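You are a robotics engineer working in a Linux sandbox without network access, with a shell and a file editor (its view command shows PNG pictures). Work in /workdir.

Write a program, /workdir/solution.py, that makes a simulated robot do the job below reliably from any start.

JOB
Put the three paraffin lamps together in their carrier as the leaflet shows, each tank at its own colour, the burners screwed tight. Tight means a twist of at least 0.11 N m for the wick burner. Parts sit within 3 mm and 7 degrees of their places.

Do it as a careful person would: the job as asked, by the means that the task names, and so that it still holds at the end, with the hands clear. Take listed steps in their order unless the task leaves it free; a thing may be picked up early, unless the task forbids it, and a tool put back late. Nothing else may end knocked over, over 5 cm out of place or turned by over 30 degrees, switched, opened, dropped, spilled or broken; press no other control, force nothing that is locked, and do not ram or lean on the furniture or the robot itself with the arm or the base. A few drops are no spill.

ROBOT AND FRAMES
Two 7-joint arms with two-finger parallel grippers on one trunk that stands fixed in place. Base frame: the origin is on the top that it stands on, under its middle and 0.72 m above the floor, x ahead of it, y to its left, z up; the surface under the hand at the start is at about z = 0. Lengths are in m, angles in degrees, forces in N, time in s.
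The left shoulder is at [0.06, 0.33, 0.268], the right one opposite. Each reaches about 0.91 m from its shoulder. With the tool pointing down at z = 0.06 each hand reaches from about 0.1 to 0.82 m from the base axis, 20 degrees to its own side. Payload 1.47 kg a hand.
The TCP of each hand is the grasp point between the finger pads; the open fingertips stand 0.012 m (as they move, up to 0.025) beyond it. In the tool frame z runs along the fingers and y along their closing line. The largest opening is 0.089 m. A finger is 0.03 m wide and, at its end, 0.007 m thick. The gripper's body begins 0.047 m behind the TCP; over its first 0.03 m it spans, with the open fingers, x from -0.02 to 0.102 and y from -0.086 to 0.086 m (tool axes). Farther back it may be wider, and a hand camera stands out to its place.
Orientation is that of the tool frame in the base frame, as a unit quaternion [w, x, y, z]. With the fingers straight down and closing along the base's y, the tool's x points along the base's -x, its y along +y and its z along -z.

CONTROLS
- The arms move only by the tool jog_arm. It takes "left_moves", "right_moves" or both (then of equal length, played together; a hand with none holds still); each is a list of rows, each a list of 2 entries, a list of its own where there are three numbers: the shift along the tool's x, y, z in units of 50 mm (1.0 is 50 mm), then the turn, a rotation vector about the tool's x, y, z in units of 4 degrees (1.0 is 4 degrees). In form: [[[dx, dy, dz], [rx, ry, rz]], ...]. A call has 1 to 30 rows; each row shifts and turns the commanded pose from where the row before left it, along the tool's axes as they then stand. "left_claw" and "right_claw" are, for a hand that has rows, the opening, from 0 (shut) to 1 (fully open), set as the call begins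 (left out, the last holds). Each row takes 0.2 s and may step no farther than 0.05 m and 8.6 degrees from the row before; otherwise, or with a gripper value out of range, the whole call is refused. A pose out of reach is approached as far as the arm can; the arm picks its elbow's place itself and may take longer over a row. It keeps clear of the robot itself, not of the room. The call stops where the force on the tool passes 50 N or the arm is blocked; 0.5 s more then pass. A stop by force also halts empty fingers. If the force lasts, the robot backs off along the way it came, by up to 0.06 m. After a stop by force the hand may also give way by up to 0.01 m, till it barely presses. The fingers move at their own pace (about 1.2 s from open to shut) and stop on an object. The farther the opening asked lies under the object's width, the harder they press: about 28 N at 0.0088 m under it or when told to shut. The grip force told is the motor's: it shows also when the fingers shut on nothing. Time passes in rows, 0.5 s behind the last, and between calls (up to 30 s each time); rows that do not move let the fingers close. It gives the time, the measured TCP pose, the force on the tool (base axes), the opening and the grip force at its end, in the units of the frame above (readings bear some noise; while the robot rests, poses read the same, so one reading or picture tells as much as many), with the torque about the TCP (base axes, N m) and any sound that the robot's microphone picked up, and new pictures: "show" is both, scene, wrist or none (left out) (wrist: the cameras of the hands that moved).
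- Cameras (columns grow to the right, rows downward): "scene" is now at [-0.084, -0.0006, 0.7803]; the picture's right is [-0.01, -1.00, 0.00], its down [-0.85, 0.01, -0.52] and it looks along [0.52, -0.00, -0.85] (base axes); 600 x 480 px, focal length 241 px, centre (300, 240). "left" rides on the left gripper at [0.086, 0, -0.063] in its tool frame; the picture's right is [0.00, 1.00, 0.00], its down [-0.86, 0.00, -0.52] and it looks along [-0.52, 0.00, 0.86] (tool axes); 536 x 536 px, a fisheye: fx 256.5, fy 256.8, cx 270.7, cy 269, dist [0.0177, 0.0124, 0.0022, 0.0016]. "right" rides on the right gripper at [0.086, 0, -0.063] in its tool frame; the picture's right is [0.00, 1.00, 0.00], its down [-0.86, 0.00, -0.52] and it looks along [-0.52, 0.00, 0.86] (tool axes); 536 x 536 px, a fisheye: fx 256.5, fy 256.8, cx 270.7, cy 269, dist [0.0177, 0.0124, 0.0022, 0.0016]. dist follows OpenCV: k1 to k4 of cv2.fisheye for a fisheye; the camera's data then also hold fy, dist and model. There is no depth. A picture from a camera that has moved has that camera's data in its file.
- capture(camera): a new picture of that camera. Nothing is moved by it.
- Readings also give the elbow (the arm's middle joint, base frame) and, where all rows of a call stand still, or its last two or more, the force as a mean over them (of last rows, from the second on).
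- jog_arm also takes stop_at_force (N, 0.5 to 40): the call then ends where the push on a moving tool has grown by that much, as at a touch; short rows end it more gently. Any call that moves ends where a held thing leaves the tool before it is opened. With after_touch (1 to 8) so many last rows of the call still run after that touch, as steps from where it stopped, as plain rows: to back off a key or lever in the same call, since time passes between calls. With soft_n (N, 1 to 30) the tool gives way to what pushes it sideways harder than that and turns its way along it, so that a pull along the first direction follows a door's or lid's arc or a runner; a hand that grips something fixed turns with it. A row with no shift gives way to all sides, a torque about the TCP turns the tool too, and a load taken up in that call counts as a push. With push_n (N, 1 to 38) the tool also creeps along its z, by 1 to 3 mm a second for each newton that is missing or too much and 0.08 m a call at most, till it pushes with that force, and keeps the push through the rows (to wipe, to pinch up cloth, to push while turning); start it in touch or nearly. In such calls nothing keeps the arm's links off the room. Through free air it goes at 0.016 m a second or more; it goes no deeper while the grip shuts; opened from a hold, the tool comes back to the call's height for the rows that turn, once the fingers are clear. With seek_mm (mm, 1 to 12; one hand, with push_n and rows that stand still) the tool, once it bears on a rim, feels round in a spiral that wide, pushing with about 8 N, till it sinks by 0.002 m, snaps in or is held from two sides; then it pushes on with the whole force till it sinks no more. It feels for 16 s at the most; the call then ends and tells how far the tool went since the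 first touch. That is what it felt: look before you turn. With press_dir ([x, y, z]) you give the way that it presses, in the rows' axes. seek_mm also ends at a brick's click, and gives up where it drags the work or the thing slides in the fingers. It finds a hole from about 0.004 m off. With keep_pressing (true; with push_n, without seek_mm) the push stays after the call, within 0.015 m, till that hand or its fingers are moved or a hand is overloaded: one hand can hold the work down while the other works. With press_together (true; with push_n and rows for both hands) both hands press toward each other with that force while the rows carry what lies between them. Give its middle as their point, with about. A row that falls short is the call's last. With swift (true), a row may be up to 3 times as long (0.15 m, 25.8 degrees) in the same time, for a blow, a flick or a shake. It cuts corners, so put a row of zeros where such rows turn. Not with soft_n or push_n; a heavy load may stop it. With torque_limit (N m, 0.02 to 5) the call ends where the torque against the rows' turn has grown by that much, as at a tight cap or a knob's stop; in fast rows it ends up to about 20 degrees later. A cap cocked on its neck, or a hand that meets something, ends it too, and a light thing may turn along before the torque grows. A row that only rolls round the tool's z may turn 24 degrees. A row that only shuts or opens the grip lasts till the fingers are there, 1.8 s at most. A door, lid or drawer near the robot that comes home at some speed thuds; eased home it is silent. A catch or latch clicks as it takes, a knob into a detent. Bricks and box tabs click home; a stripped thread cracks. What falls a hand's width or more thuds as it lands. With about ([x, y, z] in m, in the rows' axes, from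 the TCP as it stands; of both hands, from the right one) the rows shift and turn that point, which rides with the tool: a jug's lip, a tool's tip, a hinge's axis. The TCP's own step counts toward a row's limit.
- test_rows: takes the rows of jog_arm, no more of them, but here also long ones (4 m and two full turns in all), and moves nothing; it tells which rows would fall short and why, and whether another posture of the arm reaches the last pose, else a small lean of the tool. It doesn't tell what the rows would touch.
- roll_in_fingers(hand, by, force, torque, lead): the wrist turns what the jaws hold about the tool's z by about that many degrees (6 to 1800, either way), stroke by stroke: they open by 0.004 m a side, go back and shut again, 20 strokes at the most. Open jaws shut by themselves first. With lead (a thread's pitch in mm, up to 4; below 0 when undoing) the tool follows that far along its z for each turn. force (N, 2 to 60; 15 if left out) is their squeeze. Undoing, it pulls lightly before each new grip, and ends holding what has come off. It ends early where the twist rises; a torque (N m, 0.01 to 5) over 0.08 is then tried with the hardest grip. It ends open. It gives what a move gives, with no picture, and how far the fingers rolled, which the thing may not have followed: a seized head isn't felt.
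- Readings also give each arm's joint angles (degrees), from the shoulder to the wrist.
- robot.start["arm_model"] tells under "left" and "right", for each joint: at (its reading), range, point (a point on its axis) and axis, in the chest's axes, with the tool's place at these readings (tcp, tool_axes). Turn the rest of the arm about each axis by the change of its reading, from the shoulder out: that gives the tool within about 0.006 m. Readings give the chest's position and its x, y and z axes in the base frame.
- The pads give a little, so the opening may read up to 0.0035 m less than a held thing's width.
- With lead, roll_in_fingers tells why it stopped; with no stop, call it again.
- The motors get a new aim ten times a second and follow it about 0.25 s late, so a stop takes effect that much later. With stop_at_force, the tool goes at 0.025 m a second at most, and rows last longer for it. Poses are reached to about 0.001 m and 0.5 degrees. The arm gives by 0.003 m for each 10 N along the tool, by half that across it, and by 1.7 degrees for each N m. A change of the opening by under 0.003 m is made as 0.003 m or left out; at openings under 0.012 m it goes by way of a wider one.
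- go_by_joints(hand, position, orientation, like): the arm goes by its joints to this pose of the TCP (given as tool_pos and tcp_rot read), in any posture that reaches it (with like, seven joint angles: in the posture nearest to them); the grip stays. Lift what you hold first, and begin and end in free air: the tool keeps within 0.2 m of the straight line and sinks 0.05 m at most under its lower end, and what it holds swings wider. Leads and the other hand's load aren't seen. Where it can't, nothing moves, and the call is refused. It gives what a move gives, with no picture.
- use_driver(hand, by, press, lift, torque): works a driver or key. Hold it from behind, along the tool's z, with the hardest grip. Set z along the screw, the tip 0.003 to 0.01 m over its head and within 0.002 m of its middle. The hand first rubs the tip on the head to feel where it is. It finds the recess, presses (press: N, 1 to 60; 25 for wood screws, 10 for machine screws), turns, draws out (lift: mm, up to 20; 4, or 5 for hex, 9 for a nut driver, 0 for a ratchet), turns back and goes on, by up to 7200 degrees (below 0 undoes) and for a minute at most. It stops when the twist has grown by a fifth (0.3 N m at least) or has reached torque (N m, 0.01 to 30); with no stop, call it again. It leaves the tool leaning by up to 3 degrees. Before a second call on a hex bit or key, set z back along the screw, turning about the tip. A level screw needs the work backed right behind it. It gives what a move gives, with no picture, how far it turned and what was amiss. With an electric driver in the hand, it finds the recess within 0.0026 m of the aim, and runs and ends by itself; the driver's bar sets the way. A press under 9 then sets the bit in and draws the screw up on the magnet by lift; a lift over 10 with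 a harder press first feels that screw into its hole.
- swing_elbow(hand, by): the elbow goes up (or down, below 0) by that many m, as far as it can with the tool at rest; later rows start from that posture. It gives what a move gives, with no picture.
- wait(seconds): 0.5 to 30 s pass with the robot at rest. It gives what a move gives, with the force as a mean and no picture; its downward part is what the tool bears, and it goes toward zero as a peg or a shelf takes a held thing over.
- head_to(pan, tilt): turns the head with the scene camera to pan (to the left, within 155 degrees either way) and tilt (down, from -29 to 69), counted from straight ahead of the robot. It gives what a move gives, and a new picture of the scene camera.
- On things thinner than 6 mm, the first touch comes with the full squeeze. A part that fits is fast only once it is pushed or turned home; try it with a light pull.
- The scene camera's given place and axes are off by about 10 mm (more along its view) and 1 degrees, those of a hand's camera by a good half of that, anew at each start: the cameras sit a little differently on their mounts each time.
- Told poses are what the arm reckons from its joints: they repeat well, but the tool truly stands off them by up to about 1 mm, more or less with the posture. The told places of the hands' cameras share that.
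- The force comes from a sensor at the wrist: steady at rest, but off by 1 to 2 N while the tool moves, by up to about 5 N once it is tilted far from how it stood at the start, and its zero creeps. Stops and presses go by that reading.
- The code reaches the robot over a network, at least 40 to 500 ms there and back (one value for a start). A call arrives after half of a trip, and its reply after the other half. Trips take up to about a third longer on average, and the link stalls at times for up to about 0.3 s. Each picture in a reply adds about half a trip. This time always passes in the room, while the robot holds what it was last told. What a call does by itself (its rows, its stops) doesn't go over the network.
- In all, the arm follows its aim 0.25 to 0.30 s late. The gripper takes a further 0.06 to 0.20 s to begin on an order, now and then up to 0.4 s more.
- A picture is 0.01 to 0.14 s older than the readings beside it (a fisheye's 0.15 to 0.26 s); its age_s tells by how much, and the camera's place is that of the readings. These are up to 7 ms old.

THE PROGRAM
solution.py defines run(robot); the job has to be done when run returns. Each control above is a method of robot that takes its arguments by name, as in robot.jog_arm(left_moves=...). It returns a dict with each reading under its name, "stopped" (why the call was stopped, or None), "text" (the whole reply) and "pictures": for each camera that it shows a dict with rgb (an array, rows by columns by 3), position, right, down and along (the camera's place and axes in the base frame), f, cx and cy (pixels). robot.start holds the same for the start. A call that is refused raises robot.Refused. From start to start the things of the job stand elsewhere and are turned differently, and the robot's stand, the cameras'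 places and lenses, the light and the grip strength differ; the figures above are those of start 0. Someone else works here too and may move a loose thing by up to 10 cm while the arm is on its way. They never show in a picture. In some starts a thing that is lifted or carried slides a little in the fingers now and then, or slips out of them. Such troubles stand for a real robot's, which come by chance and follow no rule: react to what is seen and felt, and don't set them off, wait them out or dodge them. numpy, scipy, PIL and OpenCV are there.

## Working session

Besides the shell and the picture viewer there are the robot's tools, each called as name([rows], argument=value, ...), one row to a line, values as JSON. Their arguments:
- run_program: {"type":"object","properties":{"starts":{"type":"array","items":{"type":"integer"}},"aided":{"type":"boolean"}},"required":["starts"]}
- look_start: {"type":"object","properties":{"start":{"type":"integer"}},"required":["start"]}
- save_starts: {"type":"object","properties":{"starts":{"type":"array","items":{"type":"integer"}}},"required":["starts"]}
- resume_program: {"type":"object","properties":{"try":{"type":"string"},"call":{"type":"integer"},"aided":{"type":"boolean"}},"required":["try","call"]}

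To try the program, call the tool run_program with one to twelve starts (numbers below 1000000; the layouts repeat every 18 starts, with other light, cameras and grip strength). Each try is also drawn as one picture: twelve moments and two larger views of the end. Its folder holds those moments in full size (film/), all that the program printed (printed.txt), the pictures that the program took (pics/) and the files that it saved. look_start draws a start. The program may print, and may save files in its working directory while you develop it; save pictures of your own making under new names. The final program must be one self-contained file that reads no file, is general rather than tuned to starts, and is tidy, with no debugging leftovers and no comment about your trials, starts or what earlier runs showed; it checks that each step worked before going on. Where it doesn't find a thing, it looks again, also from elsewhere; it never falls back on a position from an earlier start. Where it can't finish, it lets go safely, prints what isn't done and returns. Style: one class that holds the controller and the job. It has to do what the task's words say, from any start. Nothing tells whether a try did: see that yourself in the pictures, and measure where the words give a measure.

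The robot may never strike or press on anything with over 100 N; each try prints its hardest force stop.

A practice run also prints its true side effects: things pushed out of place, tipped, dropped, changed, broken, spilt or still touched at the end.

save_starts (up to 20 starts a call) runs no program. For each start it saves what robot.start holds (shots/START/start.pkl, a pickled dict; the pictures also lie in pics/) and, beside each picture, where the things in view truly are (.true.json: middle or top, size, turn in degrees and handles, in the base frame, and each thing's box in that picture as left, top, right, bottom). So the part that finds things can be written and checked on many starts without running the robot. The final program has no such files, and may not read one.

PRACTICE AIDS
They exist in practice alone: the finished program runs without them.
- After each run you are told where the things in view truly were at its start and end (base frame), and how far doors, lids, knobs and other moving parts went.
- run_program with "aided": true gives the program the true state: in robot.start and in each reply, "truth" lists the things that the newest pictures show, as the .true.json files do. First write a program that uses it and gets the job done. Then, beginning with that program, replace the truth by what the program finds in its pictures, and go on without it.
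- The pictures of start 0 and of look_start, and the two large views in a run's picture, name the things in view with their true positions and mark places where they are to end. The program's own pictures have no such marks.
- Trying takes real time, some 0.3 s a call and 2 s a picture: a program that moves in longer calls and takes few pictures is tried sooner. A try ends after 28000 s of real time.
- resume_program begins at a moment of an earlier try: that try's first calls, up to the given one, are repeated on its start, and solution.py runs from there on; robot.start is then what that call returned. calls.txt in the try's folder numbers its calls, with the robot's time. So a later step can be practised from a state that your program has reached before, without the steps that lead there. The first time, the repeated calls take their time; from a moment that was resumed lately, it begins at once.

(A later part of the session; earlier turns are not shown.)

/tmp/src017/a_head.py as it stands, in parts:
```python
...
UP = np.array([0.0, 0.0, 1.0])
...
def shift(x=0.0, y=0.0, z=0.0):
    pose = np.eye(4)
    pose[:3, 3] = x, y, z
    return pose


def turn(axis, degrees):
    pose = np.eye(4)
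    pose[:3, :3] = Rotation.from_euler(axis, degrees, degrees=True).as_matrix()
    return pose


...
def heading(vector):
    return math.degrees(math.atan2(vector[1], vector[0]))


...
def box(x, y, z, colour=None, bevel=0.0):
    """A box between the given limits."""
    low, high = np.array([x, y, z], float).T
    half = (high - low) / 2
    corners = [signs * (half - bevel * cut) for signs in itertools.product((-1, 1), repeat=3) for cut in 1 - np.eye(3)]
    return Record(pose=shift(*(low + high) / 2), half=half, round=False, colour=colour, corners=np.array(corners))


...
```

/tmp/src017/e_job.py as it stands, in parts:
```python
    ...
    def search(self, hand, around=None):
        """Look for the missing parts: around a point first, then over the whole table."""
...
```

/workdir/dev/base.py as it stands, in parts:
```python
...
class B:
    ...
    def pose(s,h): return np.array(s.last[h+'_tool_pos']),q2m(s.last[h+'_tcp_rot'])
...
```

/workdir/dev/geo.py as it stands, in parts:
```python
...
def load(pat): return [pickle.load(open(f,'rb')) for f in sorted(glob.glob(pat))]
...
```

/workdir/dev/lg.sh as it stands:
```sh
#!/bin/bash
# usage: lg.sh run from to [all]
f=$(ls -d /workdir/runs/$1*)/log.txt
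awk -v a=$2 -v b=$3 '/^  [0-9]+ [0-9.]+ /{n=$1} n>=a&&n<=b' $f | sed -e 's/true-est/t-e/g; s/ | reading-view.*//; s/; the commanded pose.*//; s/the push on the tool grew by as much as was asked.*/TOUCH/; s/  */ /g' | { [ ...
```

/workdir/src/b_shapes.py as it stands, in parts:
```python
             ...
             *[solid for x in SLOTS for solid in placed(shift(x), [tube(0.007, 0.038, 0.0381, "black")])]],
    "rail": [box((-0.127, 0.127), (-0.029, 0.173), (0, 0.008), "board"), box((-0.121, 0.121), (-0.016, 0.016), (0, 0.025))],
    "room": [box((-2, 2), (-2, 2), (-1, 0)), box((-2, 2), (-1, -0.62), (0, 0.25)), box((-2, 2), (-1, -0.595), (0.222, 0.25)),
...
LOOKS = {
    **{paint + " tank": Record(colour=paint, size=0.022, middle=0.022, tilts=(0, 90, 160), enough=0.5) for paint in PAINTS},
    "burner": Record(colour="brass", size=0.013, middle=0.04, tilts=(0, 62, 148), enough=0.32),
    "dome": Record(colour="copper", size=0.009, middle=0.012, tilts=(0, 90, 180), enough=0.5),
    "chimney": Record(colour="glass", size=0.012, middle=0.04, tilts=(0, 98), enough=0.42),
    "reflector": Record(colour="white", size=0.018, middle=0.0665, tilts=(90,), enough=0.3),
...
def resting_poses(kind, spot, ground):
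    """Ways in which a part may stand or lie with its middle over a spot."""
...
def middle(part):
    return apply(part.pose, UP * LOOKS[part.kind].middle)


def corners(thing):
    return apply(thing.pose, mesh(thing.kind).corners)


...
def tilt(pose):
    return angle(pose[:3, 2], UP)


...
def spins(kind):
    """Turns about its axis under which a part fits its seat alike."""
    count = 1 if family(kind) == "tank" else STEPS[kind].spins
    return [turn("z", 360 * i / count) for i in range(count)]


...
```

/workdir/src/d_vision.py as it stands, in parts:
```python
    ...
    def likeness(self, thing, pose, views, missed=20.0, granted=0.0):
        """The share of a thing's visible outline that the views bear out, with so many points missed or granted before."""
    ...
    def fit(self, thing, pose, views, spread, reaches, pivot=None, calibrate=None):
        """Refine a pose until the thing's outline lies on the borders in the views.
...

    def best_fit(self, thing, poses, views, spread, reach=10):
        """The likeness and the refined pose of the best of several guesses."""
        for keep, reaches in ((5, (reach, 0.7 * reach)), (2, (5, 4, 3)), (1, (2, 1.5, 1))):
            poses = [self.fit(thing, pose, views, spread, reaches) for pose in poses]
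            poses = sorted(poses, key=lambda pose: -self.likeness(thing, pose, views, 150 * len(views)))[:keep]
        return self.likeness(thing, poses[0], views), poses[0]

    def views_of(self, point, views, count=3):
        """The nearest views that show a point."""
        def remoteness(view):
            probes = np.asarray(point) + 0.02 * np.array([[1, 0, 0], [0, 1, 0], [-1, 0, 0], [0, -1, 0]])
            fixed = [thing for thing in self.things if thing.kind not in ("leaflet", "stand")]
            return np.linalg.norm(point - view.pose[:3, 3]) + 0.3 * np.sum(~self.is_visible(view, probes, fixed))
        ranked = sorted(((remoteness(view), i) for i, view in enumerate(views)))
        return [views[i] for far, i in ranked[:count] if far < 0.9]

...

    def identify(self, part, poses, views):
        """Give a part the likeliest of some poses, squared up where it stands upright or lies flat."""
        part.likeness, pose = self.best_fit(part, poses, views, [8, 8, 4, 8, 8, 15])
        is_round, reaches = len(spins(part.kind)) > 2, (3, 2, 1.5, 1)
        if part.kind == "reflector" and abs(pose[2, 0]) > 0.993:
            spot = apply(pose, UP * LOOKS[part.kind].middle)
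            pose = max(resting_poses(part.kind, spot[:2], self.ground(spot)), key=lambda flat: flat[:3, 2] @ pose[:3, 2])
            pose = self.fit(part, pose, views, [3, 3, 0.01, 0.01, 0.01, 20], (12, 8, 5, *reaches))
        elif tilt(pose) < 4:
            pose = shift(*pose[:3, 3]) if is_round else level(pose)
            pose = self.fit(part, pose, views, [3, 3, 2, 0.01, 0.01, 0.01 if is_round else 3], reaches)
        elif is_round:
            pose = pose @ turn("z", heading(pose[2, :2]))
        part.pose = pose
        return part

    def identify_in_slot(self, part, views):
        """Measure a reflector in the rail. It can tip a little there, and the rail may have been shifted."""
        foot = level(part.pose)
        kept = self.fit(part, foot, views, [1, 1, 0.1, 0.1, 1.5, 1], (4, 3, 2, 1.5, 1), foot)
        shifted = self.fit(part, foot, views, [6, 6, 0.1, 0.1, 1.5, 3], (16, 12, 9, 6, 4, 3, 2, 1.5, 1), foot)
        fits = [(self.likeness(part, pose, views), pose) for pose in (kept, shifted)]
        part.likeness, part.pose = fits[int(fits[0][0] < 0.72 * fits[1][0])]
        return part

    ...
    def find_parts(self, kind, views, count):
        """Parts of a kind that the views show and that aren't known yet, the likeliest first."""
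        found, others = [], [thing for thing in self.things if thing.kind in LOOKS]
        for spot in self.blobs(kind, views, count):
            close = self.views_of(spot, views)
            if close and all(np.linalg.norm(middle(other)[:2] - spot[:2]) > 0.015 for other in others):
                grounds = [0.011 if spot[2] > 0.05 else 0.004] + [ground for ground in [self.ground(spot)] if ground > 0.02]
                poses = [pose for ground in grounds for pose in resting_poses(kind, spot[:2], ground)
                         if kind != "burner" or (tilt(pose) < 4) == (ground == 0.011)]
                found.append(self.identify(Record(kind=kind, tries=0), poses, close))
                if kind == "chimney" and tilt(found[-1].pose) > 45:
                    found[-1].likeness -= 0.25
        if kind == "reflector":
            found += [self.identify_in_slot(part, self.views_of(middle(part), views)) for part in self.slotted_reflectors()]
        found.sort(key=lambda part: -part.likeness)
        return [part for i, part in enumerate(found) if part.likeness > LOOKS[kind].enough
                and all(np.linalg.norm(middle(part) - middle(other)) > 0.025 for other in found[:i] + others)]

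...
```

View /workdir/view/a.png

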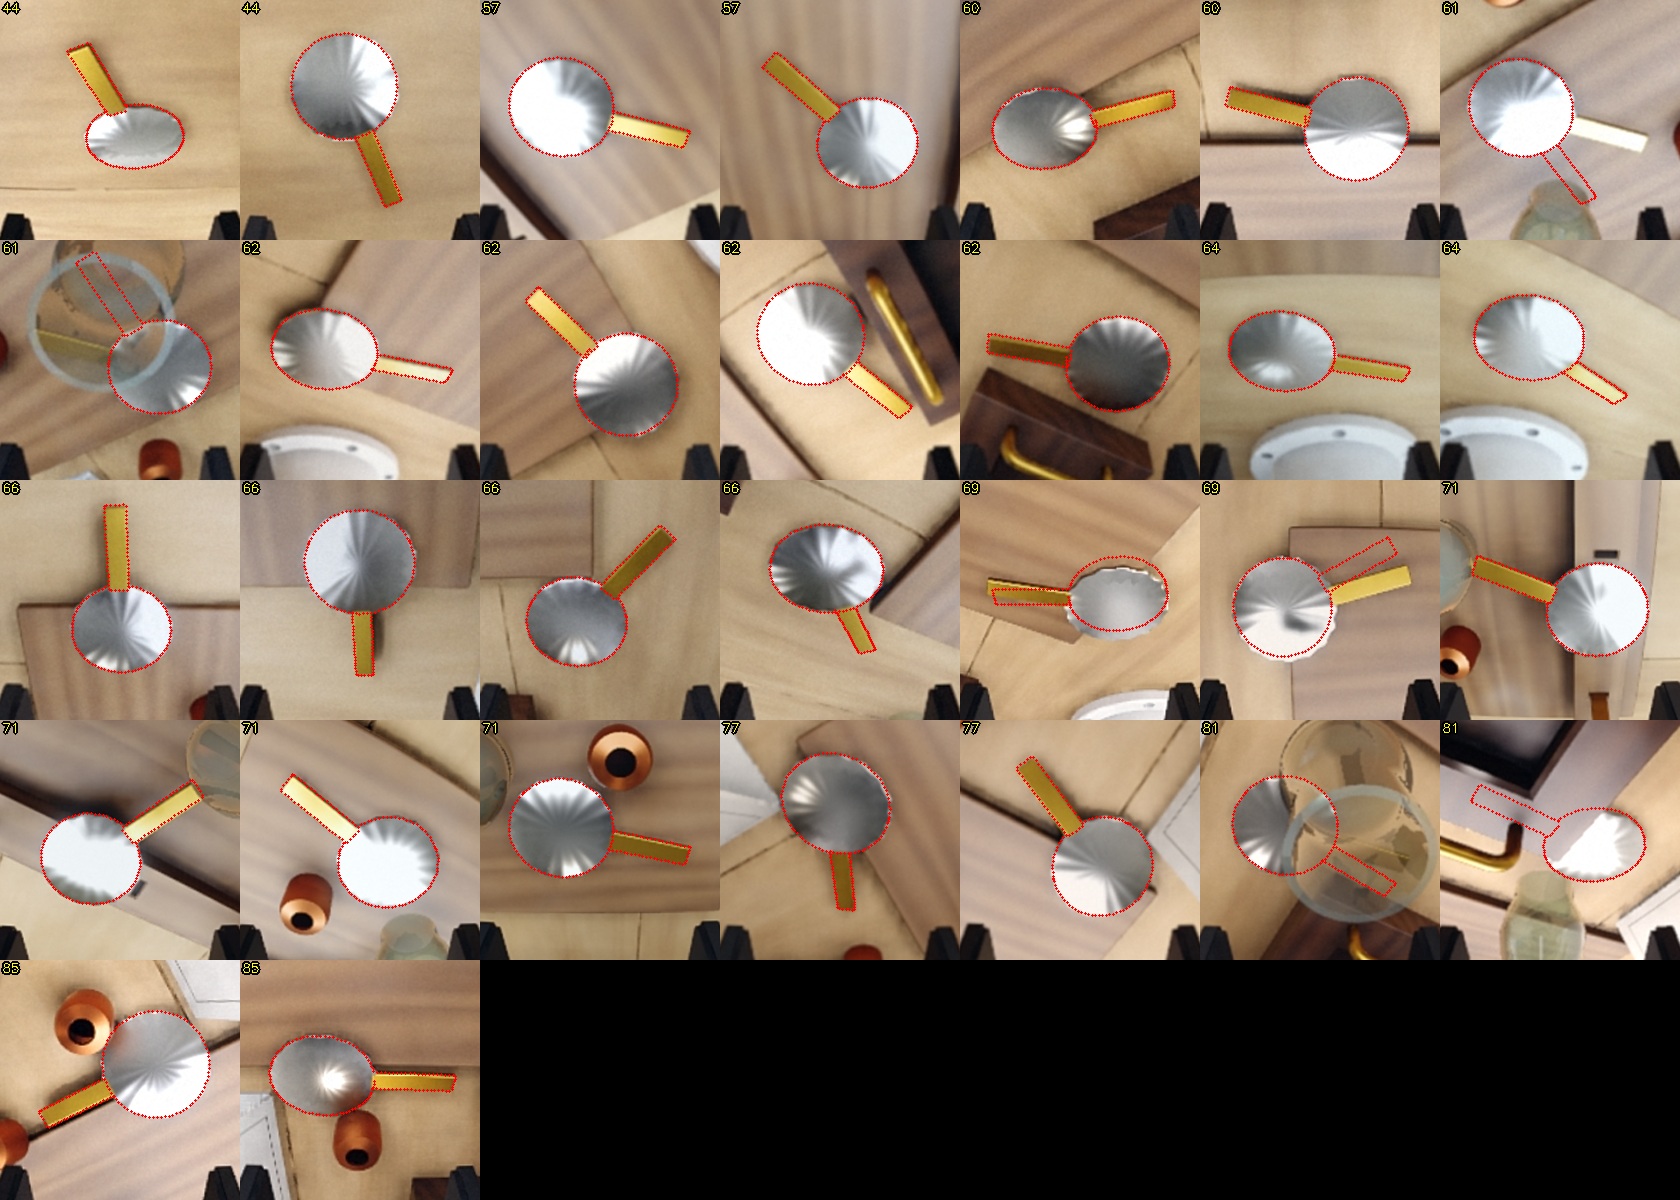

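```bash
cd /workdir; export OMP_NUM_THREADS=1 OPENBLAS_NUM_THREADS=1; python - <<'E'
p='src/d_vision.py'; s=open(p).read()
old=s[s.index('    def best_fit'):s.index('    def views_of')]
new='''    def best_fit(self, thing, poses, views, spread, reach=10, favour=0.0):
        """The likeness and the refined pose of the best of several guesses, of which the first may be favoured."""
        guesses = [(pose, favour * (i == 0)) for i, pose in enumerate(poses)]
        for keep, reaches in ((5, (reach, 0.7 * reach)), (2, (5, 4, 3)), (1, (2, 1.5, 1))):
            guesses = [(self.fit(thing, pose, views, spread, reaches), bonus) for pose, bonus in guesses]
            guesses.sort(key=lambda guess: -self.likeness(thing, guess[0], views, 150 * len(views)) - guess[1])
            del guesses[keep:]
        return self.likeness(thing, guesses[0][0], views), guesses[0][0]

'''
s=s.replace(old,new)
old=s[s.index('    def identify(self'):s.index('    def identify_in_slot')]
new='''    def identify(self, part, poses, views):
        """Give a part the likeliest of some poses, squared up where it stands upright or lies flat."""
        favour = 0.04 * (part.kind == "reflector" and part.pose is not None)
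        part.likeness, part.pose = self.best_fit(part, poses, views, [8, 8, 4, 8, 8, 15], favour=favour)
        spot, is_round, reaches = middle(part), len(spins(part.kind)) > 2, (5, 3, 2, 1.5, 1)
        if part.kind == "reflector" and abs(part.pose[2, 0]) > 0.997:
            ground = max(self.ground(point) for point in (corners(part)[::7] + 2 * spot) / 3)
            flats = resting_poses(part.kind, spot[:2], ground if abs(spot[2] - ground) < 0.006 else spot[2] - 0.0015)
            flat = max(flats, key=lambda pose: pose[:3, 2] @ part.pose[:3, 2])
            flat = shift(*spot[:2]) @ turn("z", heading(part.pose[:3, 2]) - heading(flat[:3, 2])) @ shift(*-spot[:2]) @ flat
            part.pose = self.fit(part, flat, views, [3, 3, 0.01, 0.01, 0.01, 3], reaches)
        elif tilt(part.pose) < (30 if is_round else 4):
            upright = shift(*spot - UP * LOOKS[part.kind].middle) @ turn("z", 0 if is_round else heading(part.pose[:3, 0]))
            upright = self.fit(part, upright, views, [3, 3, 2, 0.01, 0.01, 0.01 if is_round else 3], reaches)
            if tilt(part.pose) < 4 or part.kind == "burner" or self.likeness(part, upright, views) > part.likeness - 0.02:
                part.pose = upright
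        if is_round and tilt(part.pose) > 1:
            part.pose = part.pose @ turn("z", heading(part.pose[2, :2]))
        return part

'''
s=s.replace(old,new)
s=s.replace("self.identify(Record(kind=kind, tries=0), poses, close)","self.identify(Record(kind=kind, pose=None, tries=0), poses, close)")
open(p,'w').write(s)
p='src/b_shapes.py'; s=open(p).read()
s=s.replace("box((-0.121, 0.121), (-0.016, 0.016), (0, 0.025))","box((-0.121, 0.121), (-0.016, 0.016), (0, 0.026))")
open(p,'w').write(s)
E
python dev/eflat.py | cut -c1-170; grep -h -A1 REFUSED runs/016*/log.txt runs/013*/log.txt runs/017*/log.txt | grep from | cut -c1-330 | uniq -c | awk '{$1=$1};1' | cut -c1-300 | head -40
```

```text
44 | 2: 0.66 [1.2 1.6 1.2] y1 t85/90 r-0 others [] || close 2 0.76 [-1.7 0.3 -0.5] y-0 t90/90 r0 1s
57 | 2: 0.76 [-1.0 -0.0 -0.5] y-0 t90/90 r0 others [] || close 2 0.74 [-0.8 0.2 -0.5] y0 t90/90 r0 1s
60 | 2: 0.70 [-1.1 1.0 0.5] y0 t89/87 r-13 others [] || close 2 0.67 [-1.2 1.0 1.3] y0 t87/87 r-16 1s
61 | 2: 0.78 [-1.2 0.3 -0.4] y-1 t90/90 r0 others [] || close 2 0.42 [-0.6 0.2 -0.4] y0 t90/90 r-0 2s
62 | 2: 0.75 [-2.8 -0.8 -5.5] y-7 t88/90 r7 others [] || close 2 0.61 [0.4 -1.6 -0.6] y1 t90/90 r-0 1s
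62 | 2: 0.67 [0.4 -0.2 -0.5] y1 t90/90 r-0 others ['0.67'] || close 2 0.64 [0.8 0.0 -0.5] y0 t90/90 r0 2s
64 | 2: 0.71 [-1.6 -0.7 -2.4] y-3 t84/90 r1 others ['0.59'] || close 2 0.73 [-1.0 -0.4 -0.5] y0 t90/90 r-0 1s
66 | 2: 0.66 [0.9 0.1 -1.6] y1 t89/90 r-5 others [] || close 2 0.75 [1.1 0.4 -0.5] y0 t90/90 r0 1s
66 | 2: 0.69 [-0.9 -1.1 -0.5] y-1 t90/90 r0 others ['0.62'] || close 2 0.65 [-0.6 -0.6 -0.5] y-0 t90/90 r-0 1s
69 | 2: 0.67 [0.9 1.6 -0.5] y1 t90/90 r-0 others [] || close 2 0.75 [0.4 0.8 -0.5] y-0 t90/90 r0 1s
71 | 2: 0.65 [0.3 -0.5 -0.5] y-1 t90/90 r0 others [] || close 2 0.70 [0.7 -0.5 -0.5] y-0 t90/90 r-0 2s
71 | 2: 0.63 [0.5 -1.1 -0.5] y0 t90/90 r-0 others ['0.48'] || close 2 0.63 [0.2 -1.0 -0.5] y0 t90/90 r0 2s
77 | 2: 0.79 [-0.2 1.4 -0.9] y1 t84/84 r-15 others [] || close 2 0.72 [-0.4 1.3 -0.2] y1 t83/84 r-16 1s
81 | 2: 0.83 [-1.4 -0.5 -0.5] y-0 t90/90 r0 others [] || close 2 0.66 [-1.2 -0.4 -0.5] y-2 t90/90 r0 1s
85 | 2: 0.73 [-1.4 -0.4 -0.5] y1 t88/90 r-13 others [] || close 2 0.69 [-0.7 -0.4 0.8] y1 t90/90 r-18 1s
1 left from [15.3, -1.0, -28.1, 142.8, -120.5, -28.1, 60.9] to [10.9, 15.5, -17.2, 118.0, -60.3, 28.2, 62.0] [0.651 0.44 0.175] it found no way there; nothing moved
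2 left from [15.3, -1.0, -28.1, 142.8, -120.5, -28.1, 60.9] to [11.9, 15.6, -18.3, 118.0, -60.2, 28.1, 61.7] [0.651 0.441 0.176] it found no way there; nothing moved
3 left from [15.3, -1.0, -28.1, 142.8, -120.5, -28.1, 60.9] to [13.8, 11.8, -15.4, 124.2, -69.5, 22.9, 68.5] [0.637 0.373 0.166] it found no way there; nothing moved
3 left from [15.3, -1.0, -28.1, 142.8, -120.5, -28.1, 60.9] to [16.8, 17.0, -19.8, 116.4, -66.9, 25.0, 65.7] [0.674 0.395 0.181] it found no way there; nothing moved
1 left from [15.3, -1.0, -28.1, 142.8, -120.5, -28.1, 60.9] to [19.6, 1.9, -22.4, 128.8, -65.0, 14.4, 29.1] [0.631 0.347 0.232] it found no way there; nothing moved
1 left from [15.3, -1.0, -28.1, 142.8, -120.5, -28.1, 60.9] to [14.9, 4.7, -16.9, 129.2, -65.8, 13.5, 51.9] [0.628 0.335 0.202] it found no way there; nothing moved
1 left from [15.3, -1.0, -28.1, 142.8, -120.5, -28.1, 60.9] to [12.9, 10.6, -22.1, 119.2, -63.4, 20.1, 55.0] [0.664 0.439 0.227] it found no way there; nothing moved
3 left from [85.8, 20.5, -48.5, 65.9, 8.6, 95.8, -27.2] to [77.4, 50.4, -5.5, 63.3, 18.0, 81.8, 38.3] [ 0.174 -0.278 0.096] it found no way there; nothing moved
3 right from [87.6, 10.7, -11.2, 111.2, -12.4, 102.0, 99.4] to [89.2, 18.7, -17.1, 109.6, -0.3, 92.1, -8.8] [0.178 0.011 0.146] it found no way there; nothing moved
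3 right from [87.6, 10.7, -11.2, 111.2, -12.4, 102.0, 99.4] to [89.7, 9.2, -18.6, 122.3, -3.3, 88.4, -8.5] [ 0.178 -0.045 0.146] it found no way there; nothing moved
3 right from [87.6, 10.7, -11.2, 111.2, -12.4, 102.0, 99.4] to [95.4, 16.1, -16.5, 113.4, -9.4, 88.6, -18.6] [0.174 0.011 0.146] it found no way there; nothing moved
3 left from [19.5, -53.5, 2.2, 147.7, 1.8, 85.8, 80.5] to [23.4, -86.8, -7.0, 154.4, -7.6, 112.2, 19.9] [0.142 0.335 0.29 ] it found no way there; nothing moved
3 left from [19.3, -53.7, 2.3, 147.7, 1.9, 85.9, 80.3] to [23.4, -86.8, -7.0, 154.4, -7.6, 112.2, 19.9] [0.142 0.335 0.29 ] it found no way there; nothing moved
1 right from [38.0, -30.4, -2.4, 129.9, -8.2, 98.4, -24.0] to [86.5, -64.1, -1.4, 145.9, -13.0, 114.8, -34.8] [ 0.125 -0.246 0.316] it found no way there; nothing moved
```

```bash
cd /workdir; for d in runs/016* runs/013*; do n=$(grep -c REFUSED $d/log.txt); [ $n -gt 0 ] && echo $d $n $(grep REFUSED $d/log.txt | awk '{print $3}' | tr '\n' ' '); done; python - <<'E'
import pickle
s=pickle.load(open('/workdir/runs/017_start57/snaps.pkl','rb')); print(s['arm_model']['left']['range'])
E
```

```text
runs/016_start61 24 158 159 160 161 162 163 164 165 166 167 168 169 294 295 296 1013 1014 1015 1016 1017 1018 1019 1020 1021
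runs/013_start51 6 408 409 410 456 457 458
[[-175.0, 175.0], [-116.0, 118.0], [-175.0, 175.0], [-3.0, 181.0], [-175.0, 175.0], [-95.0, 178.0], [-175.0, 175.0]]
```

```bash
cd /workdir; W=200 dev/lg.sh 016_start61 148 175 all | grep -v '^left from\|^right from' | head -60; echo ......;  W=200 dev/lg.sh 016_start61 1008 1024 all | grep -v '^left from\|^right from' | head -40
```

```text
 148 496.8 go_b l [0.4698, 0.1509, 0.1545] [13, -2, 4, 134, 28, 45, 113] w 0.0639 F [-0.3, -0.4, 0.4] 
 149 498.3 go_b l [0.5152, 0.1517, 0.1123] [11, 10, 4, 127, 29, 41, 83] w 0.0639 F [-0.4, -0.3, 0.3] 
 150 499.2 jog_ l [0.515, 0.1517, 0.1135] [11, 10, 4, 127, 29, 41, 84] w 0.0639 F [-0.4, -0.4, 0.3] {'show': 'wrist'} 
 151 501.3 go_b l [0.605, 0.2676, 0.1093] [11, 14, -8, 136, -28, 0, 34] w 0.0639 F [-0.1, -1.4, 0.7] 
 152 503.4 go_b l [0.4756, 0.1879, 0.0971] [9, 17, -18, 144, -85, -40, -16] w 0.0639 F [-0.2, -0.8, 1.0] 
 153 504.9 jog_ l [0.4758, 0.1879, 0.0969] [9, 17, -18, 144, -85, -40, -16] w 0.0218 F [-0.2, -0.7, 1.1] {'show': 'wrist', 'left_claw': 0.24} 
IDENT burner 0.42 t-e [0.3 -0.2 0.0] tilt 62/61.8 yaw -32/84.1
PLAN burner [0.515 0.137 0.021] tilt 62 ('left', 'pitch', 0, 'cost 13.9', False, 'w11') cpu 11.1
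 154 519.7 jog_ l [0.5031, 0.158, 0.0496] [13, 30, -17, 135, -79, -42, -19] w 0.0218 F [-0.4, -0.7, 0.9] {'stop_at_force': 8} 
 155 521.2 jog_ l [0.5029, 0.1578, 0.0499] [13, 30, -17, 135, -79, -42, -19] w 0.0129 F [-0.1, -1.0, 1.3] {'left_claw': 0.0} 
GRASP True 0.0129 [0.2 0.0 -0.2]<0.0 0.1 0.0> t-e [-0.2 -1.0 0.6] tilt 62/61.9 yaw -32/84.1
 156 522.5 jog_ l [0.5031, 0.1581, 0.1049] [13, 21, -18, 132, -94, -40, -2] w 0.0129 F [-0.3, -0.8, 0.3] 
 157 524.9 go_b l [0.4453, 0.2542, 0.1407] [15, -1, -28, 143, -120, -28, 61] w 0.0129 F [0.0, -0.9, 0.4] 
** REFUSED 158 go_by_joints
** REFUSED 159 go_by_joints
** REFUSED 160 go_by_joints
** NOROUTE 160 left
[ 9. 32. -9. 93. 0. 84. 63.]
** REFUSED 161 go_by_joints
** REFUSED 162 go_by_joints
** REFUSED 163 go_by_joints
** NOROUTE 163 left
[ 12. 25. -3. 106. -18. 74. 76.]
** REFUSED 164 go_by_joints
** REFUSED 165 go_by_joints
** REFUSED 166 go_by_joints
** NOROUTE 166 left
[ 18. 35. -12. 90. -13. 78. 70.]
** REFUSED 167 go_by_joints
** REFUSED 168 go_by_joints
** REFUSED 169 go_by_joints
** NOROUTE 169 left
[ 7. 44. -8. 74. 1. 92. 62.]
 170 528.3 jog_ l [0.4454, 0.2538, 0.1406] [15, -1, -28, 143, -120, -28, 61] w 0.0129 F [-0.1, -0.9, 0.3] {'show': 'wrist', 'left_claw': 0.0} 
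HELD burner prior: t-e [-0.1 -1.8 0.7] tilt 80/80.1 yaw -18/-242.3 | moved [-0.6 -0.2 1.2] foot [-0.6 -0.2 1.2] like 0.33
 171 529.6 jog_ l [0.4451, 0.2539, 0.0999] [13, 4, -28, 151, -96, -27, 32] w 0.0129 F [-0.1, -0.9, 0.5] 
 172 535.8 jog_ l [0.4447, 0.2536, 0.0612] [14, 12, -28, 156, -72, -31, 8] w 0.0129 F [-0.4, -0.9, 1.3] {'stop_at_force': 4} stopped in row 27 (left hand): the force on the tool changed by as much as 
LOWER burner gap -1.5 off [-0.1 -0.4] t-e [0.4 0.1 1.5] tilt 79/80.0 yaw -17/-242.0
 173 536.9 jog_ l [0.4446, 0.2536, 0.0611] [14, 12, -28, 156, -72, -31, 8] w 0.0231 F [-0.3, -1.0, 0.8] {'left_claw': 0.257} 
 174 538.1 jog_ l [0.4446, 0.2542, 0.1215] [13, 1, -27, 147, -109, -27, 47] w 0.0231 F [-0.1, -1.0, 0.5] 
INSTALL red burner 538.1
PLAN burner [0.461 0.241 0.028] tilt 80 ('left', 'pitch', 0, 'cost 14.1', False, 'w11') cpu 17.8
 175 558.0 go_b l [0.5514, 0.2994, 0.1498] [19, -1, -20, 144, -54, 8, 45] w 0.0231 F [-0.6, -1.4, 0.6] 
......
 1008 2588.4 jog_ r [0.1754, -0.0042, 0.0612] [91, 39, -15, 101, -4, 97, 166] w 0.0401 F [0.6, 1.2, 0.5] {'show': 'wrist', 'right_claw': 0.445} 
IDENT chimney 0.73 t-e [0.7 1.1 -1.2] tilt 98/96.3 yaw -8/-1.7
PLAN chimney [ 0.174 -0.111 0.023] tilt 96 ('right', 'pitch', -40, 'cost 7.8', False, 'w30') cpu 2.3
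 1009 2594.2 jog_ r [0.1753, -0.0546, 0.0281] [90, 36, -16, 114, -4, 86, 167] w 0.0401 F [0.6, 1.4, 0.9] {'stop_at_force': 8} 
 1010 2595.5 jog_ r [0.1753, -0.0545, 0.0282] [90, 36, -16, 114, -4, 86, 167] w 0.0313 F [0.6, 1.7, 0.9] {'right_claw': 0.0} 
GRASP True 0.0313 [-0.5 0.0 0.2]<0.0 -0.1 0.0> t-e [-1.6 -0.2 -0.2] tilt 98/96.3 yaw -7/-1.1
 1011 2596.8 jog_ r [0.1754, -0.0552, 0.0784] [91, 29, -16, 115, -5, 92, 167] w 0.0313 F [0.5, 0.9, 0.3] 
 1012 2599.4 go_b r [0.1911, -0.0277, 0.2088] [88, 11, -11, 111, -12, 102, 99] w 0.0313 F [0.5, 1.1, 0.2] 
** REFUSED 1013 go_by_joints
** REFUSED 1014 go_by_joints
** REFUSED 1015 go_by_joints
** NOROUTE 1015 right
[ 89. 19. -17. 110. -0. 92. -9.]
** REFUSED 1016 go_by_joints
** REFUSED 1017 go_by_joints
** REFUSED 1018 go_by_joints
** NOROUTE 1018 right
[ 90. 9. -19. 122. -3. 88. -8.]
** REFUSED 1019 go_by_joints
** REFUSED 1020 go_by_joints
** REFUSED 1021 go_by_joints
** NOROUTE 1021 right
[ 95. 16. -17. 113. -9. 89. -19.]
 1022 2603.9 go_b r [0.1816, 0.0661, 0.1455] [80, 28, -14, 95, 10, 97, 4] w 0.0309 F [0.5, 1.2, 0.0] 
 1023 2604.7 jog_ r [0.1814, 0.066, 0.1457] [80, 28, -14, 96, 10, 97, 4] w 0.0309 F [0.6, 1.4, 0.0] {'show': 'wrist', 'right_claw': 0.0} 
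HELD chimney prior: t-e [-1.5 0.2 2.2] tilt 3/0.2 yaw -170/-30.0 | moved [0.7 0.0 0.7] foot [0.7 0.0 0.7] like 0.52
 1024 2605.9 jog_ r [0.1813, 0.0656, 0.1084] [80, 31, -13, 97, 11, 92, 3] w 0.0309 F [0.6, 1.3, 0.2] 
```

```bash
cd /workdir; grep -n 'MISSED\|NOROUTE\|NOPLAN\|PUSH\|STUCK\|DROP\|LOST' runs/016_start61/log.txt | awk '{printf "%s %s %s; ", $2,$3,$4}'; echo; W=170 dev/lg.sh 016_start61 790 900 | grep -v '^BASE\|^HELD' | head -70
```

```text
DROP 74 green; LOST 77 green; NOROUTE 160 left; NOROUTE 163 left; NOROUTE 166 left; NOROUTE 169 left; DROP 212 dome; LOST 215 dome; LOST 262 dome; DROP 281 dome; LOST 284 dome; NOROUTE 296 left; DROP 386 reflector; LOST 389 reflector; DROP 420 reflector; LOST 423 reflector; DROP 437 reflector; LOST 440 reflector; NOPLAN 460 reflector; NOPLAN 472 reflector; NOPLAN 484 reflector; NOPLAN 493 reflector; NOPLAN 502 reflector; NOPLAN 508 reflector; PUSH 508 reflector; NOPLAN 508 reflector; NOPLAN 516 reflector; NOPLAN 525 reflector; NOPLAN 534 reflector; NOPLAN 568 reflector; NOPLAN 600 reflector; NOPLAN 610 reflector; NOPLAN 621 reflector; STUCK 630 a; DROP 705 chimney; LOST 708 chimney; DROP 766 chimney; LOST 769 chimney; DROP 934 chimney; LOST 937 chimney; NOROUTE 948 right; DROP 958 chimney; LOST 961 chimney; MISSED 1001 chimney; NOROUTE 1015 right; NOROUTE 1018 right; NOROUTE 1021 right; NOROUTE 1054 left; NOROUTE 1054 left; NOROUTE 1054 left; LOST 1090 chimney; MISSED 1111 chimney; MISSED 1118 chimney; MISSED 1125 chimney; MISSED 1136 chimney; STUCK 1136 a; 
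** -> 836 {'chimney': 1}
INSTALL green chimney 2093.7
PLAN chimney [ 0.146 -0.593 0.04 ] tilt 0 ('right', 'pitch', 0, 'cost 3.4', True, 'w30') cpu 0.1
IDENT chimney 0.63 t-e [1.0 -0.4 -0.2] tilt 0/0.0 yaw 3/-90.0
PLAN chimney [ 0.146 -0.593 0.04 ] tilt 0 ('right', 'pitch', 0, 'cost 3.2', True, 'w30') cpu 0.1
GRASP True 0.0313 [0.4 0.0 0.1]<-0.0 0.0 -0.0> t-e [1.1 0.5 0.2] tilt 0/0.1 yaw 3/-89.7
LOWER chimney gap 22.8 off [-0.2 -0.4] t-e [3.9 -10.0 3.2] tilt 23/0.2 yaw 128/29.8
** rim 853 chimney 23
LOWER chimney gap 22.6 off [0.5 0.3] t-e [4.3 -12.1 3.4] tilt 23/0.2 yaw 128/30.1
** rim 857 chimney 23
LOWER chimney gap 6.1 off [0.8 1.3] t-e [4.1 -12.4 3.8] tilt 23/0.3 yaw 128/30.1
** rim 861 chimney 6
LOWER chimney gap 6.9 off [-0.0 0.3] t-e [4.9 -12.8 3.1] tilt 23/0.2 yaw 128/29.8
** rim 865 chimney 7
LOWER chimney gap 7.1 off [0.2 0.8] t-e [4.5 -12.5 2.9] tilt 23/0.2 yaw 128/30.3
** rim 869 chimney 7
LOWER chimney gap 7.4 off [-0.1 1.0] t-e [4.1 -13.3 2.6] tilt 23/0.4 yaw 128/29.8
** rim 873 chimney 7
LOWER chimney gap 7.4 off [1.7 -0.3] t-e [4.9 -13.4 2.6] tilt 24/0.4 yaw 128/29.8
** rim 877 chimney 7
LOWER chimney gap 8.1 off [-0.5 0.1] t-e [4.5 -13.8 2.9] tilt 23/0.1 yaw 128/30.3
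** rim 881 chimney 8
LOWER chimney gap 8.0 off [1.1 -0.9] t-e [4.3 -14.1 3.0] tilt 24/0.5 yaw 128/29.8
** rim 885 chimney 8
LOWER chimney gap 8.3 off [0.2 -0.1] t-e [4.8 -14.6 2.7] tilt 23/0.2 yaw 128/29.8
** rim 889 chimney 8
LOWER chimney gap 7.8 off [0.0 0.4] t-e [4.9 -14.0 2.1] tilt 23/0.1 yaw 128/29.8
** rim 895 chimney 8
LOWER chimney gap 7.9 off [-0.4 -0.8] t-e [4.4 -14.2 3.1] tilt 24/0.5 yaw 128/29.8
** rim 899 chimney 8
```

```bash
cd /workdir; W=190 dev/lg.sh 016_start61 843 858 all; echo ....; W=170 dev/lg.sh 016_start61 1085 1140 | grep -v '^BASE' | head -50; grep -h '^HELD' runs/016*/log.txt runs/013*/log.txt | awk '{for(i=1;i<=NF;i++) if($i=="tilt"){split($(i+1),a,"/"); d=a[1]-a[2]; if(d<0)d=-d; if(d>3) n[$2]++; t[$2]++; break}} END{for(k in t) print k,n[k]+0,t[k]}'
```

```text
 843 2107.6 go_b r [0.146, -0.5929, 0.1598] [-65, -35, -7, 160, -5, 55, -48] w 0.0595 F [0.5, 0.8, 0.2] 
 844 2108.9 jog_ r [0.1461, -0.5929, 0.1598] [-65, -35, -7, 160, -5, 55, -48] w 0.0394 F [0.2, 0.9, -0.5] {'show': 'wrist', 'right_claw': 0.445} 
IDENT chimney 0.63 t-e [1.0 -0.4 -0.2] tilt 0/0.0 yaw 3/-90.0
PLAN chimney [ 0.146 -0.593 0.04 ] tilt 0 ('right', 'pitch', 0, 'cost 3.2', True, 'w30') cpu 0.1
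 845 2112.4 jog_ r [0.1458, -0.5922, 0.0999] [-64, -27, -8, 165, -6, 41, -48] w 0.0394 F [0.0, 0.7, -0.2] {'stop_at_force': 8} 
 846 2113.7 jog_ r [0.1457, -0.5921, 0.1] [-64, -27, -8, 165, -6, 41, -48] w 0.0313 F [0.1, 0.7, 0.0] {'right_claw': 0.0} 
GRASP True 0.0313 [0.4 0.0 0.1]<-0.0 0.0 -0.0> t-e [1.1 0.5 0.2] tilt 0/0.1 yaw 3/-89.7
 847 2115.3 jog_ r [0.1455, -0.5923, 0.2214] [-64, -40, -6, 152, -4, 68, -48] w 0.0313 F [0.1, 0.7, -0.8] 
 848 2118.2 go_b r [0.3601, -0.4053, 0.2517] [-13, -33, 0, 143, -1, 70, -53] w 0.0313 F [0.0, 0.6, -0.7] 
 849 2120.8 go_b r [0.3041, -0.0872, 0.2758] [41, -26, 4, 134, 2, 72, -56] w 0.0313 F [0.3, 0.7, -0.5] 
 850 2121.9 go_b r [0.3047, -0.087, 0.2186] [41, -24, 4, 142, 1, 62, -56] w 0.0313 F [1.3, -0.2, 3.7] 
 851 2122.8 jog_ r [0.3052, -0.0866, 0.2182] [41, -24, 4, 142, 1, 62, -56] w 0.0313 F [1.8, -0.3, 4.7] {'show': 'wrist', 'right_claw': 0.0} 
BASE green tank True [0.6 0.3 0.0]<0.0 0.0 0.0> like 0.45 t-e [0.5 -0.4 -0.0] tilt 0/0.1 yaw -90/-90.1
HELD chimney prior: t-e [-8.5 2.4 -1.9] tilt 18/0.5 yaw 125/29.9 | moved [0.2 -0.0 0.2] foot [0.2 -0.0 0.2] like 0.31
 852 2123.8 jog_ r [0.3028, -0.0866, 0.2011] [41, -23, 4, 144, 2, 59, -57] w 0.0309 F [0.2, 0.1, 0.2] 
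 853 2126.4 jog_ r [0.3044, -0.0866, 0.1938] [41, -22, 4, 144, 2, 58, -57] w 0.0309 F [1.0, 0.3, 0.0] {'stop_at_force': 4} stopped in row 9 (right hand): the force on the tool changed by as 
LOWER chimney gap 22.8 off [-0.2 -0.4] t-e [3.9 -10.0 3.2] tilt 23/0.2 yaw 128/29.8
** rim 853 chimney 23
 854 2127.3 jog_ r [0.3045, -0.0858, 0.2114] [41, -23, 4, 142, 2, 61, -57] w 0.0309 F [0.4, 0.9, -0.5] 
 855 2128.2 jog_ r [0.3047, -0.0859, 0.2112] [41, -23, 4, 142, 2, 61, -57] w 0.0309 F [0.3, 0.8, -0.5] {'show': 'wrist', 'right_claw': 0.0} 
BASE green tank True [-0.0 0.5 0.0]<0.0 0.0 0.1> like 0.43 t-e [0.6 -0.9 -0.0] tilt 0/0.1 yaw -90/-90.0
HELD chimney prior: t-e [-11.5 2.5 -3.1] tilt 23/0.3 yaw 128/29.9 | moved [1.0 -0.0 0.4] foot [1.0 -0.0 0.4] like 0.30
 856 2129.2 jog_ r [0.3041, -0.0867, 0.2038] [41, -23, 4, 143, 2, 60, -56] w 0.0309 F [-0.1, 0.6, -0.1] 
 857 2131.8 jog_ r [0.305, -0.0867, 0.194] [41, -22, 4, 145, 2, 57, -57] w 0.0309 F [0.1, 0.7, -0.3] {'stop_at_force': 4} stopped in row 10 (right hand): the force on the tool changed by as 
LOWER chimney gap 22.6 off [0.5 0.3] t-e [4.3 -12.1 3.4] tilt 23/0.2 yaw 128/30.1
** rim 857 chimney 23
 858 2132.7 jog_ r [0.3047, -0.0869, 0.2121] [40, -24, 4, 143, 2, 61, -57] w 0.0309 F [0.2, 0.9, -0.6] 
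....
IDENT chimney 0.63 t-e [0.2 -0.1 -0.1] tilt 0/0.0 yaw -134/-90.0
PLAN chimney [0.175 0. 0.04 ] tilt 0 ('left', 'pitch', 0, 'cost 2.5', True, 'w30') cpu 0.2
GRASP True 0.0299 [-0.3 0.0 0.1]<-0.0 -0.1 0.0> t-e [-0.1 0.6 0.1] tilt 1/0.1 yaw -134/-90.0
** STOPPED 1089 jog_arm stopped in row 5 (left hand): the held thing left the tool; the comman
** LOST 1090 chimney
** SEARCH 1091 {'chimney': 1}
** -> 1101 {}
INSTALL green chimney 2787.4
PLAN chimney [ 0.2 -0.107 0.023] tilt 97 ('left', 'pitch', -90, 'cost 15.2', False, 'w30') cpu 45.9
IDENT chimney 0.76 t-e [0.6 -0.0 -0.8] tilt 98/98.1 yaw -86/-92.4
PLAN chimney [ 0.201 -0.107 0.023] tilt 98 ('left', 'pitch', -90, 'cost 14.5', False, 'w30') cpu 22.9
GRASP False 0.0391 False False
** MISSED 1111 chimney
INSTALL green chimney 2862.0
PLAN chimney [ 0.201 -0.107 0.023] tilt 98 ('left', 'pitch', -110, 'cost 15.5', False, 'w30') cpu 47.6
IDENT chimney 0.75 t-e [1.6 0.2 -1.0] tilt 98/94.7 yaw -86/-93.4
PLAN chimney [ 0.2 -0.107 0.023] tilt 95 ('left', 'pitch', -100, 'cost 15.8', False, 'w30') cpu 19.6
GRASP False 0.0391 False False
** MISSED 1118 chimney
INSTALL green chimney 2926.0
PLAN chimney [ 0.2 -0.107 0.023] tilt 95 ('left', 'pitch', 110, 'cost 15.3', False, 'w30') cpu 48.8
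IDENT chimney 0.77 t-e [0.9 0.0 -0.3] tilt 98/99.2 yaw -86/-93.0
PLAN chimney [ 0.201 -0.108 0.023] tilt 99 ('left', 'pitch', 110, 'cost 15.9', False, 'w30') cpu 24.2
GRASP False 0.0391 False False
** MISSED 1125 chimney
INSTALL green chimney 2993.7
PLAN chimney [ 0.201 -0.108 0.023] tilt 99 ('left', 'pitch', -110, 'cost 17.3', False, 'w30') cpu 49.7
IDENT chimney 0.70 t-e [1.2 -0.1 0.6] tilt 98/97.8 yaw -85/-92.3
PLAN chimney [ 0.201 -0.111 0.021] tilt 98 ('left', 'pitch', -120, 'cost 17.2', False, 'w30') cpu 26.1
IDENT chimney 0.73 t-e [2.3 0.5 -0.5] tilt 98/96.4 yaw -85/-93.6
PLAN chimney [ 0.2 -0.111 0.022] tilt 96 ('left', 'pitch', -110, 'cost 16.7', False, 'w30') cpu 25.0
IDENT chimney 0.71 t-e [2.2 0.7 -0.4] tilt 98/96.7 yaw -85/-93.5
PLAN chimney [ 0.2 -0.111 0.022] tilt 97 ('left', 'pitch', -110, 'cost 16.3', False, 'w30') cpu 25.2
GRASP False 0.0391 False False
** MISSED 1136 chimney
** STUCK 1136 a chimney can't be put in
chimney 24 89
reflector 0 31
red 0 27
dome 2 52
burner 72 269
green 0 23
blue 1 24
```

```bash
cd /workdir; python - <<'E'
import glob,re
for d in sorted(glob.glob('runs/016*')+glob.glob('runs/013*')):
    out=[];first=False
    for l in open(d+'/log.txt'):
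        if l.startswith('GRASP True'): first=True; w=float(l.split()[2])
        if l.startswith('HELD') and first:
            first=False; m=re.search(r'tilt (\d+)/([\d.]+)',l)
            if m and abs(float(m[1])-float(m[2]))>2.5: out.append('%s(w%.0f) %s/%s like %s'%(l.split()[1],w*1e3,m[1],m[2],re.search(r'like ([\d.]+)',l)[1]))
    print(d[5:],out)
E
```

```text
013_start36 ['burner(w43) 5/0.3 like 0.22']
013_start37 []
013_start38 []
013_start39 []
013_start40 ['burner(w43) 10/0.1 like 0.19']
013_start43 []
013_start44 []
013_start47 []
013_start49 ['reflector(w3) 3/0.1 like 0.11']
013_start50 []
013_start51 []
013_start52 ['burner(w43) 8/0.1 like 0.21', 'burner(w42) 3/0.2 like 0.32']
016_start56 []
016_start57 []
016_start59 []
016_start60 []
016_start61 ['burner(w43) 3/0.3 like 0.53', 'dome(w27) 4/0.2 like 0.20', 'chimney(w31) 18/0.5 like 0.31', 'chimney(w31) 102/98.2 like 0.56', 'chimney(w31) 3/0.2 like 0.52']
016_start62 ['dome(w26) 5/0.3 like 0.31', 'chimney(w32) 4/0.1 like 0.36']
016_start63 []
016_start64 []
016_start65 ['burner(w42) 4/0.2 like 0.32', 'chimney(w32) 95/97.8 like 0.39']
016_start66 []
016_start68 []
016_start71 ['burner(w43) 15/0.3 like 0.28']
```

```bash
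cd /workdir; python - <<'E'
import pickle,glob,numpy as np
for d in sorted(glob.glob('runs/017*')):
    f=open(d+'/snaps.pkl','rb'); s=pickle.load(f); last={}; 
    try:
        while 1:
            a=pickle.load(f)
            for t in a['truth']:
                if 'carrier' in t['name'] or 'board' in t['name'] or 'leaflet' in t['name'] or 'tank' in t['name']:
                    k=t['name']
                    if k in last and np.linalg.norm(np.array(t['centre'])-last[k][1])>0.003: print(d[5:],k,last[k],'->',a['call'],t['centre'],t['yaw'],a['reading']['clock'])
                    last[k]=(a['call'],t['centre'],t['yaw'],a['reading']['clock'])
    except EOFError: pass
E
W=150 dev/lg.sh 017_start81 50 75 all | head -50; cat runs/017_start81/printed.txt | tail -5
```

```text
017_start81 lamp carrier (115, [0.31, -0.035, 0.026], -90.0, 238.6) -> 119 [0.323, 0.035, 0.026] -90.0 244.3
 50 93.3 jog_ l [0.2314, -0.0151, 0.1379] [43, -9, 21, 142, 4, 46, 30] w 0.0888 F [0.0, 0.0, -0.2] {'show': 'wrist'} 
 51 96.4 go_b l [0.2664, -0.0354, 0.1376] [34, -2, 26, 135, 2, 47, 129] w 0.0888 F [-0.2, 0.1, -0.3] 
 52 97.4 jog_ l [0.2665, -0.0353, 0.1376] [34, -2, 26, 135, 2, 47, 129] w 0.0888 F [0.0, 0.1, -0.3] {'show': 'wrist'} 
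SURVEY {} ['[-9.5 -3.5 -5.0]<-0.1 0.5 0.3>', '[2.2 0.6 7.9]<-0.1 0.3 0.1>']
 room [310.0 -35.1 0.0]<0.0 -0.0 -0.2> 0
 carrier [310.0 -35.1 0.0]<0.0 -0.0 -0.2> 0
 leaflet [438.3 -35.7 0.1]<0.1 -0.1 0.0> 0
 rack [365.1 284.8 -0.0]<0.1 -0.0 7.9> 0.64
 rail [349.0 -437.1 -0.0]<-0.0 0.0 -0.0> 0.66
 reflector [261.0 -437.0 8.0]<-0.0 0.0 -0.0> 0
 reflector [349.0 -437.1 8.0]<-0.0 0.0 -0.0> 0
 reflector [437.0 -437.1 8.0]<-0.0 0.0 -0.0> 0
 red tank [346.4 382.2 7.6]<0.0 0.0 8.3> 0.87
 green tank [492.3 414.1 4.4]<-1.0 11.0 14.8> 0.83
 blue tank [235.1 369.7 7.3]<0.0 -0.0 35.0> 0.81
 burner [452.1 179.4 2.6]<0.7 -63.2 1.2> 0.67
 burner [472.6 263.6 12.2]<-94.7 -23.6 -124.0> 0.65
 burner [280.4 276.2 11.3]<3.9 -6.0 65.2> 0.64
 dome [194.1 -407.2 0.9]<-0.0 -0.0 -0.0> 0.79
 dome [562.0 -388.0 0.1]<-0.0 0.0 0.0> 0.79
 dome [399.0 15.1 -1.8]<-0.0 -0.0 0.0> 0.73
 chimney [348.9 -353.3 8.5]<-0.0 -0.0 -0.0> 0.87
 chimney [258.6 -524.0 0.1]<-0.0 0.0 0.0> 0.83
 chimney [377.6 -235.2 -1.5]<-0.0 0.0 0.0> 0.5
MARK survey 52
 53 129.7 go_b l [0.4655, 0.0845, 0.3579] [65, -5, -33, 102, 1, 78, 129] w 0.0888 F [-0.2, 0.0, -0.1] 
 54 131.9 go_b l [0.4853, 0.3504, 0.5168] [90, -7, -89, 68, 0, 110, 128] w 0.0888 F [-0.1, 0.1, -0.1] 
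 55 133.8 go_b r [0.4675, -0.3986, 0.4691] [54, -12, -57, 84, -3, 103, -21] w 0.0888 F [-0.2, -0.1, -0.5] 
 56 135.3 go_b r [0.4328, -0.4269, 0.4343] [26, -18, -33, 98, -7, 97, -22] w 0.0888 F [-0.3, 0.0, -0.3] 
 57 136.7 go_b r [0.3948, -0.4296, 0.3494] [2, -26, -16, 122, -4, 84, -21] w 0.0888 F [-0.6, 0.2, -0.2] 
 58 138.1 go_b r [0.3397, -0.437, 0.25] [-19, -35, -2, 145, -1, 70, -20] w 0.0888 F [0.2, -0.1, 0.0] 
 59 139.1 jog_ r [0.3398, -0.437, 0.2501] [-19, -35, -2, 145, -1, 70, -20] w 0.0888 F [-0.2, -0.1, -0.2] {'show': 'wrist'} 
 60 142.1 go_b r [0.3504, -0.4372, 0.1525] [-18, -26, -3, 155, -1, 51, -109] w 0.0888 F [-0.1, 0.0, 0.1] 
 61 144.0 jog_ r [0.3503, -0.4372, 0.1525] [-18, -26, -3, 155, -1, 51, -109] w 0.014 F [-0.2, -0.1, -0.3] {'show': 'wrist', 'right_claw': 0.157} 
 62 147.4 jog_ r [0.3495, -0.437, 0.0927] [-17, -18, -3, 160, -2, 37, -109] w 0.014 F [-0.2, 0.2, -0.2] {'stop_at_force': 8} 
 63 149.0 jog_ r [0.3495, -0.437, 0.0924] [-17, -18, -3, 160, -2, 37, -109] w 0.0031 F [-0.3, 0.1, -0.2] {'right_claw': 0.0} 
GRASP True 0.0031 [-0.0 0.0 -0.1]<-0.0 0.2 -0.0> t-e [-0.0 0.2 -0.5] tilt 0/0.4 yaw -90/-89.8
 64 150.6 jog_ r [0.3498, -0.4369, 0.1827] [-18, -30, -2, 152, -1, 57, -109] w 0.0031 F [0.0, 0.1, -0.3] 
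 65 151.9 jog_ r [0.35, -0.437, 0.1827] [-18, -30, -2, 152, -1, 57, -109] w 0.0199 F [-0.1, 0.0, -0.1] {'right_claw': 0.225} 
 66 153.3 jog_ r [0.3503, -0.4372, 0.233] [-18, -33, -2, 146, -1, 66, -109] w 0.0199 F [-0.2, -0.2, -0.3] 
 67 155.2 jog_ r [0.3503, -0.4372, 0.2327] [-18, -33, -2, 146, -1, 66, -109] w 0.0599 F [-0.2, -0.2, -0.3] {'right_claw': 0.674} 
MARK drop 67 [0.3503, -0.4372, 0.2327]
 68 156.2 go_b r [0.3504, -0.4472, 0.2194] [-18, -30, -3, 146, -2, 64, -110] w 0.0599 F [-0.3, 0.0, -0.1] 
 69 157.2 jog_ r [0.3505, -0.4469, 0.2197] [-18, -31, -3, 146, -2, 64, -110] w 0.0599 F [-0.3, 0.0, -0.2] {'show': 'wrist'} 
 70 158.7 go_b r [0.3741, -0.42, 0.309] [-15, -37, -3, 138, 2, 71, -97] w 0.0599 F [-0.2, 0.1, -0.4] 
 71 161.3 go_b r [0.3502, -0.4575, 0.2571] [-28, -33, -4, 143, 11, 69, -15] w 0.0599 F [-0.6, -0.1, -0.2] 
 72 163.8 go_b r [0.3206, -0.488, 0.2112] [-39, -29, -5, 148, 18, 67, 68] w 0.0599 F [-0.7, -0.2, -0.7] 
 73 164.8 jog_ r [0.3205, -0.4879, 0.2111] [-39, -29, -5, 148, 18, 67, 68] w 0.0599 F [-0.7, -0.2, -0.7] {'show': 'wrist'} 
 74 166.3 go_b r [0.3206, -0.4882, 0.2712] [-39, -32, -5, 140, 17, 77, 72] w 0.0599 F [-0.7, 0.0, -0.8] 
 75 168.5 go_b r [0.402, -0.4667, 0.2116] [-21, -2, -2, 120, 2, 82, 6] w 0.0599 F [-0.1, -0.7, -0.1] 
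real 936 sim 269.7 calls 133 ([0.366, -0.197, 0.002], 90); ([0.366, -0.197, 0.002], 90)
```

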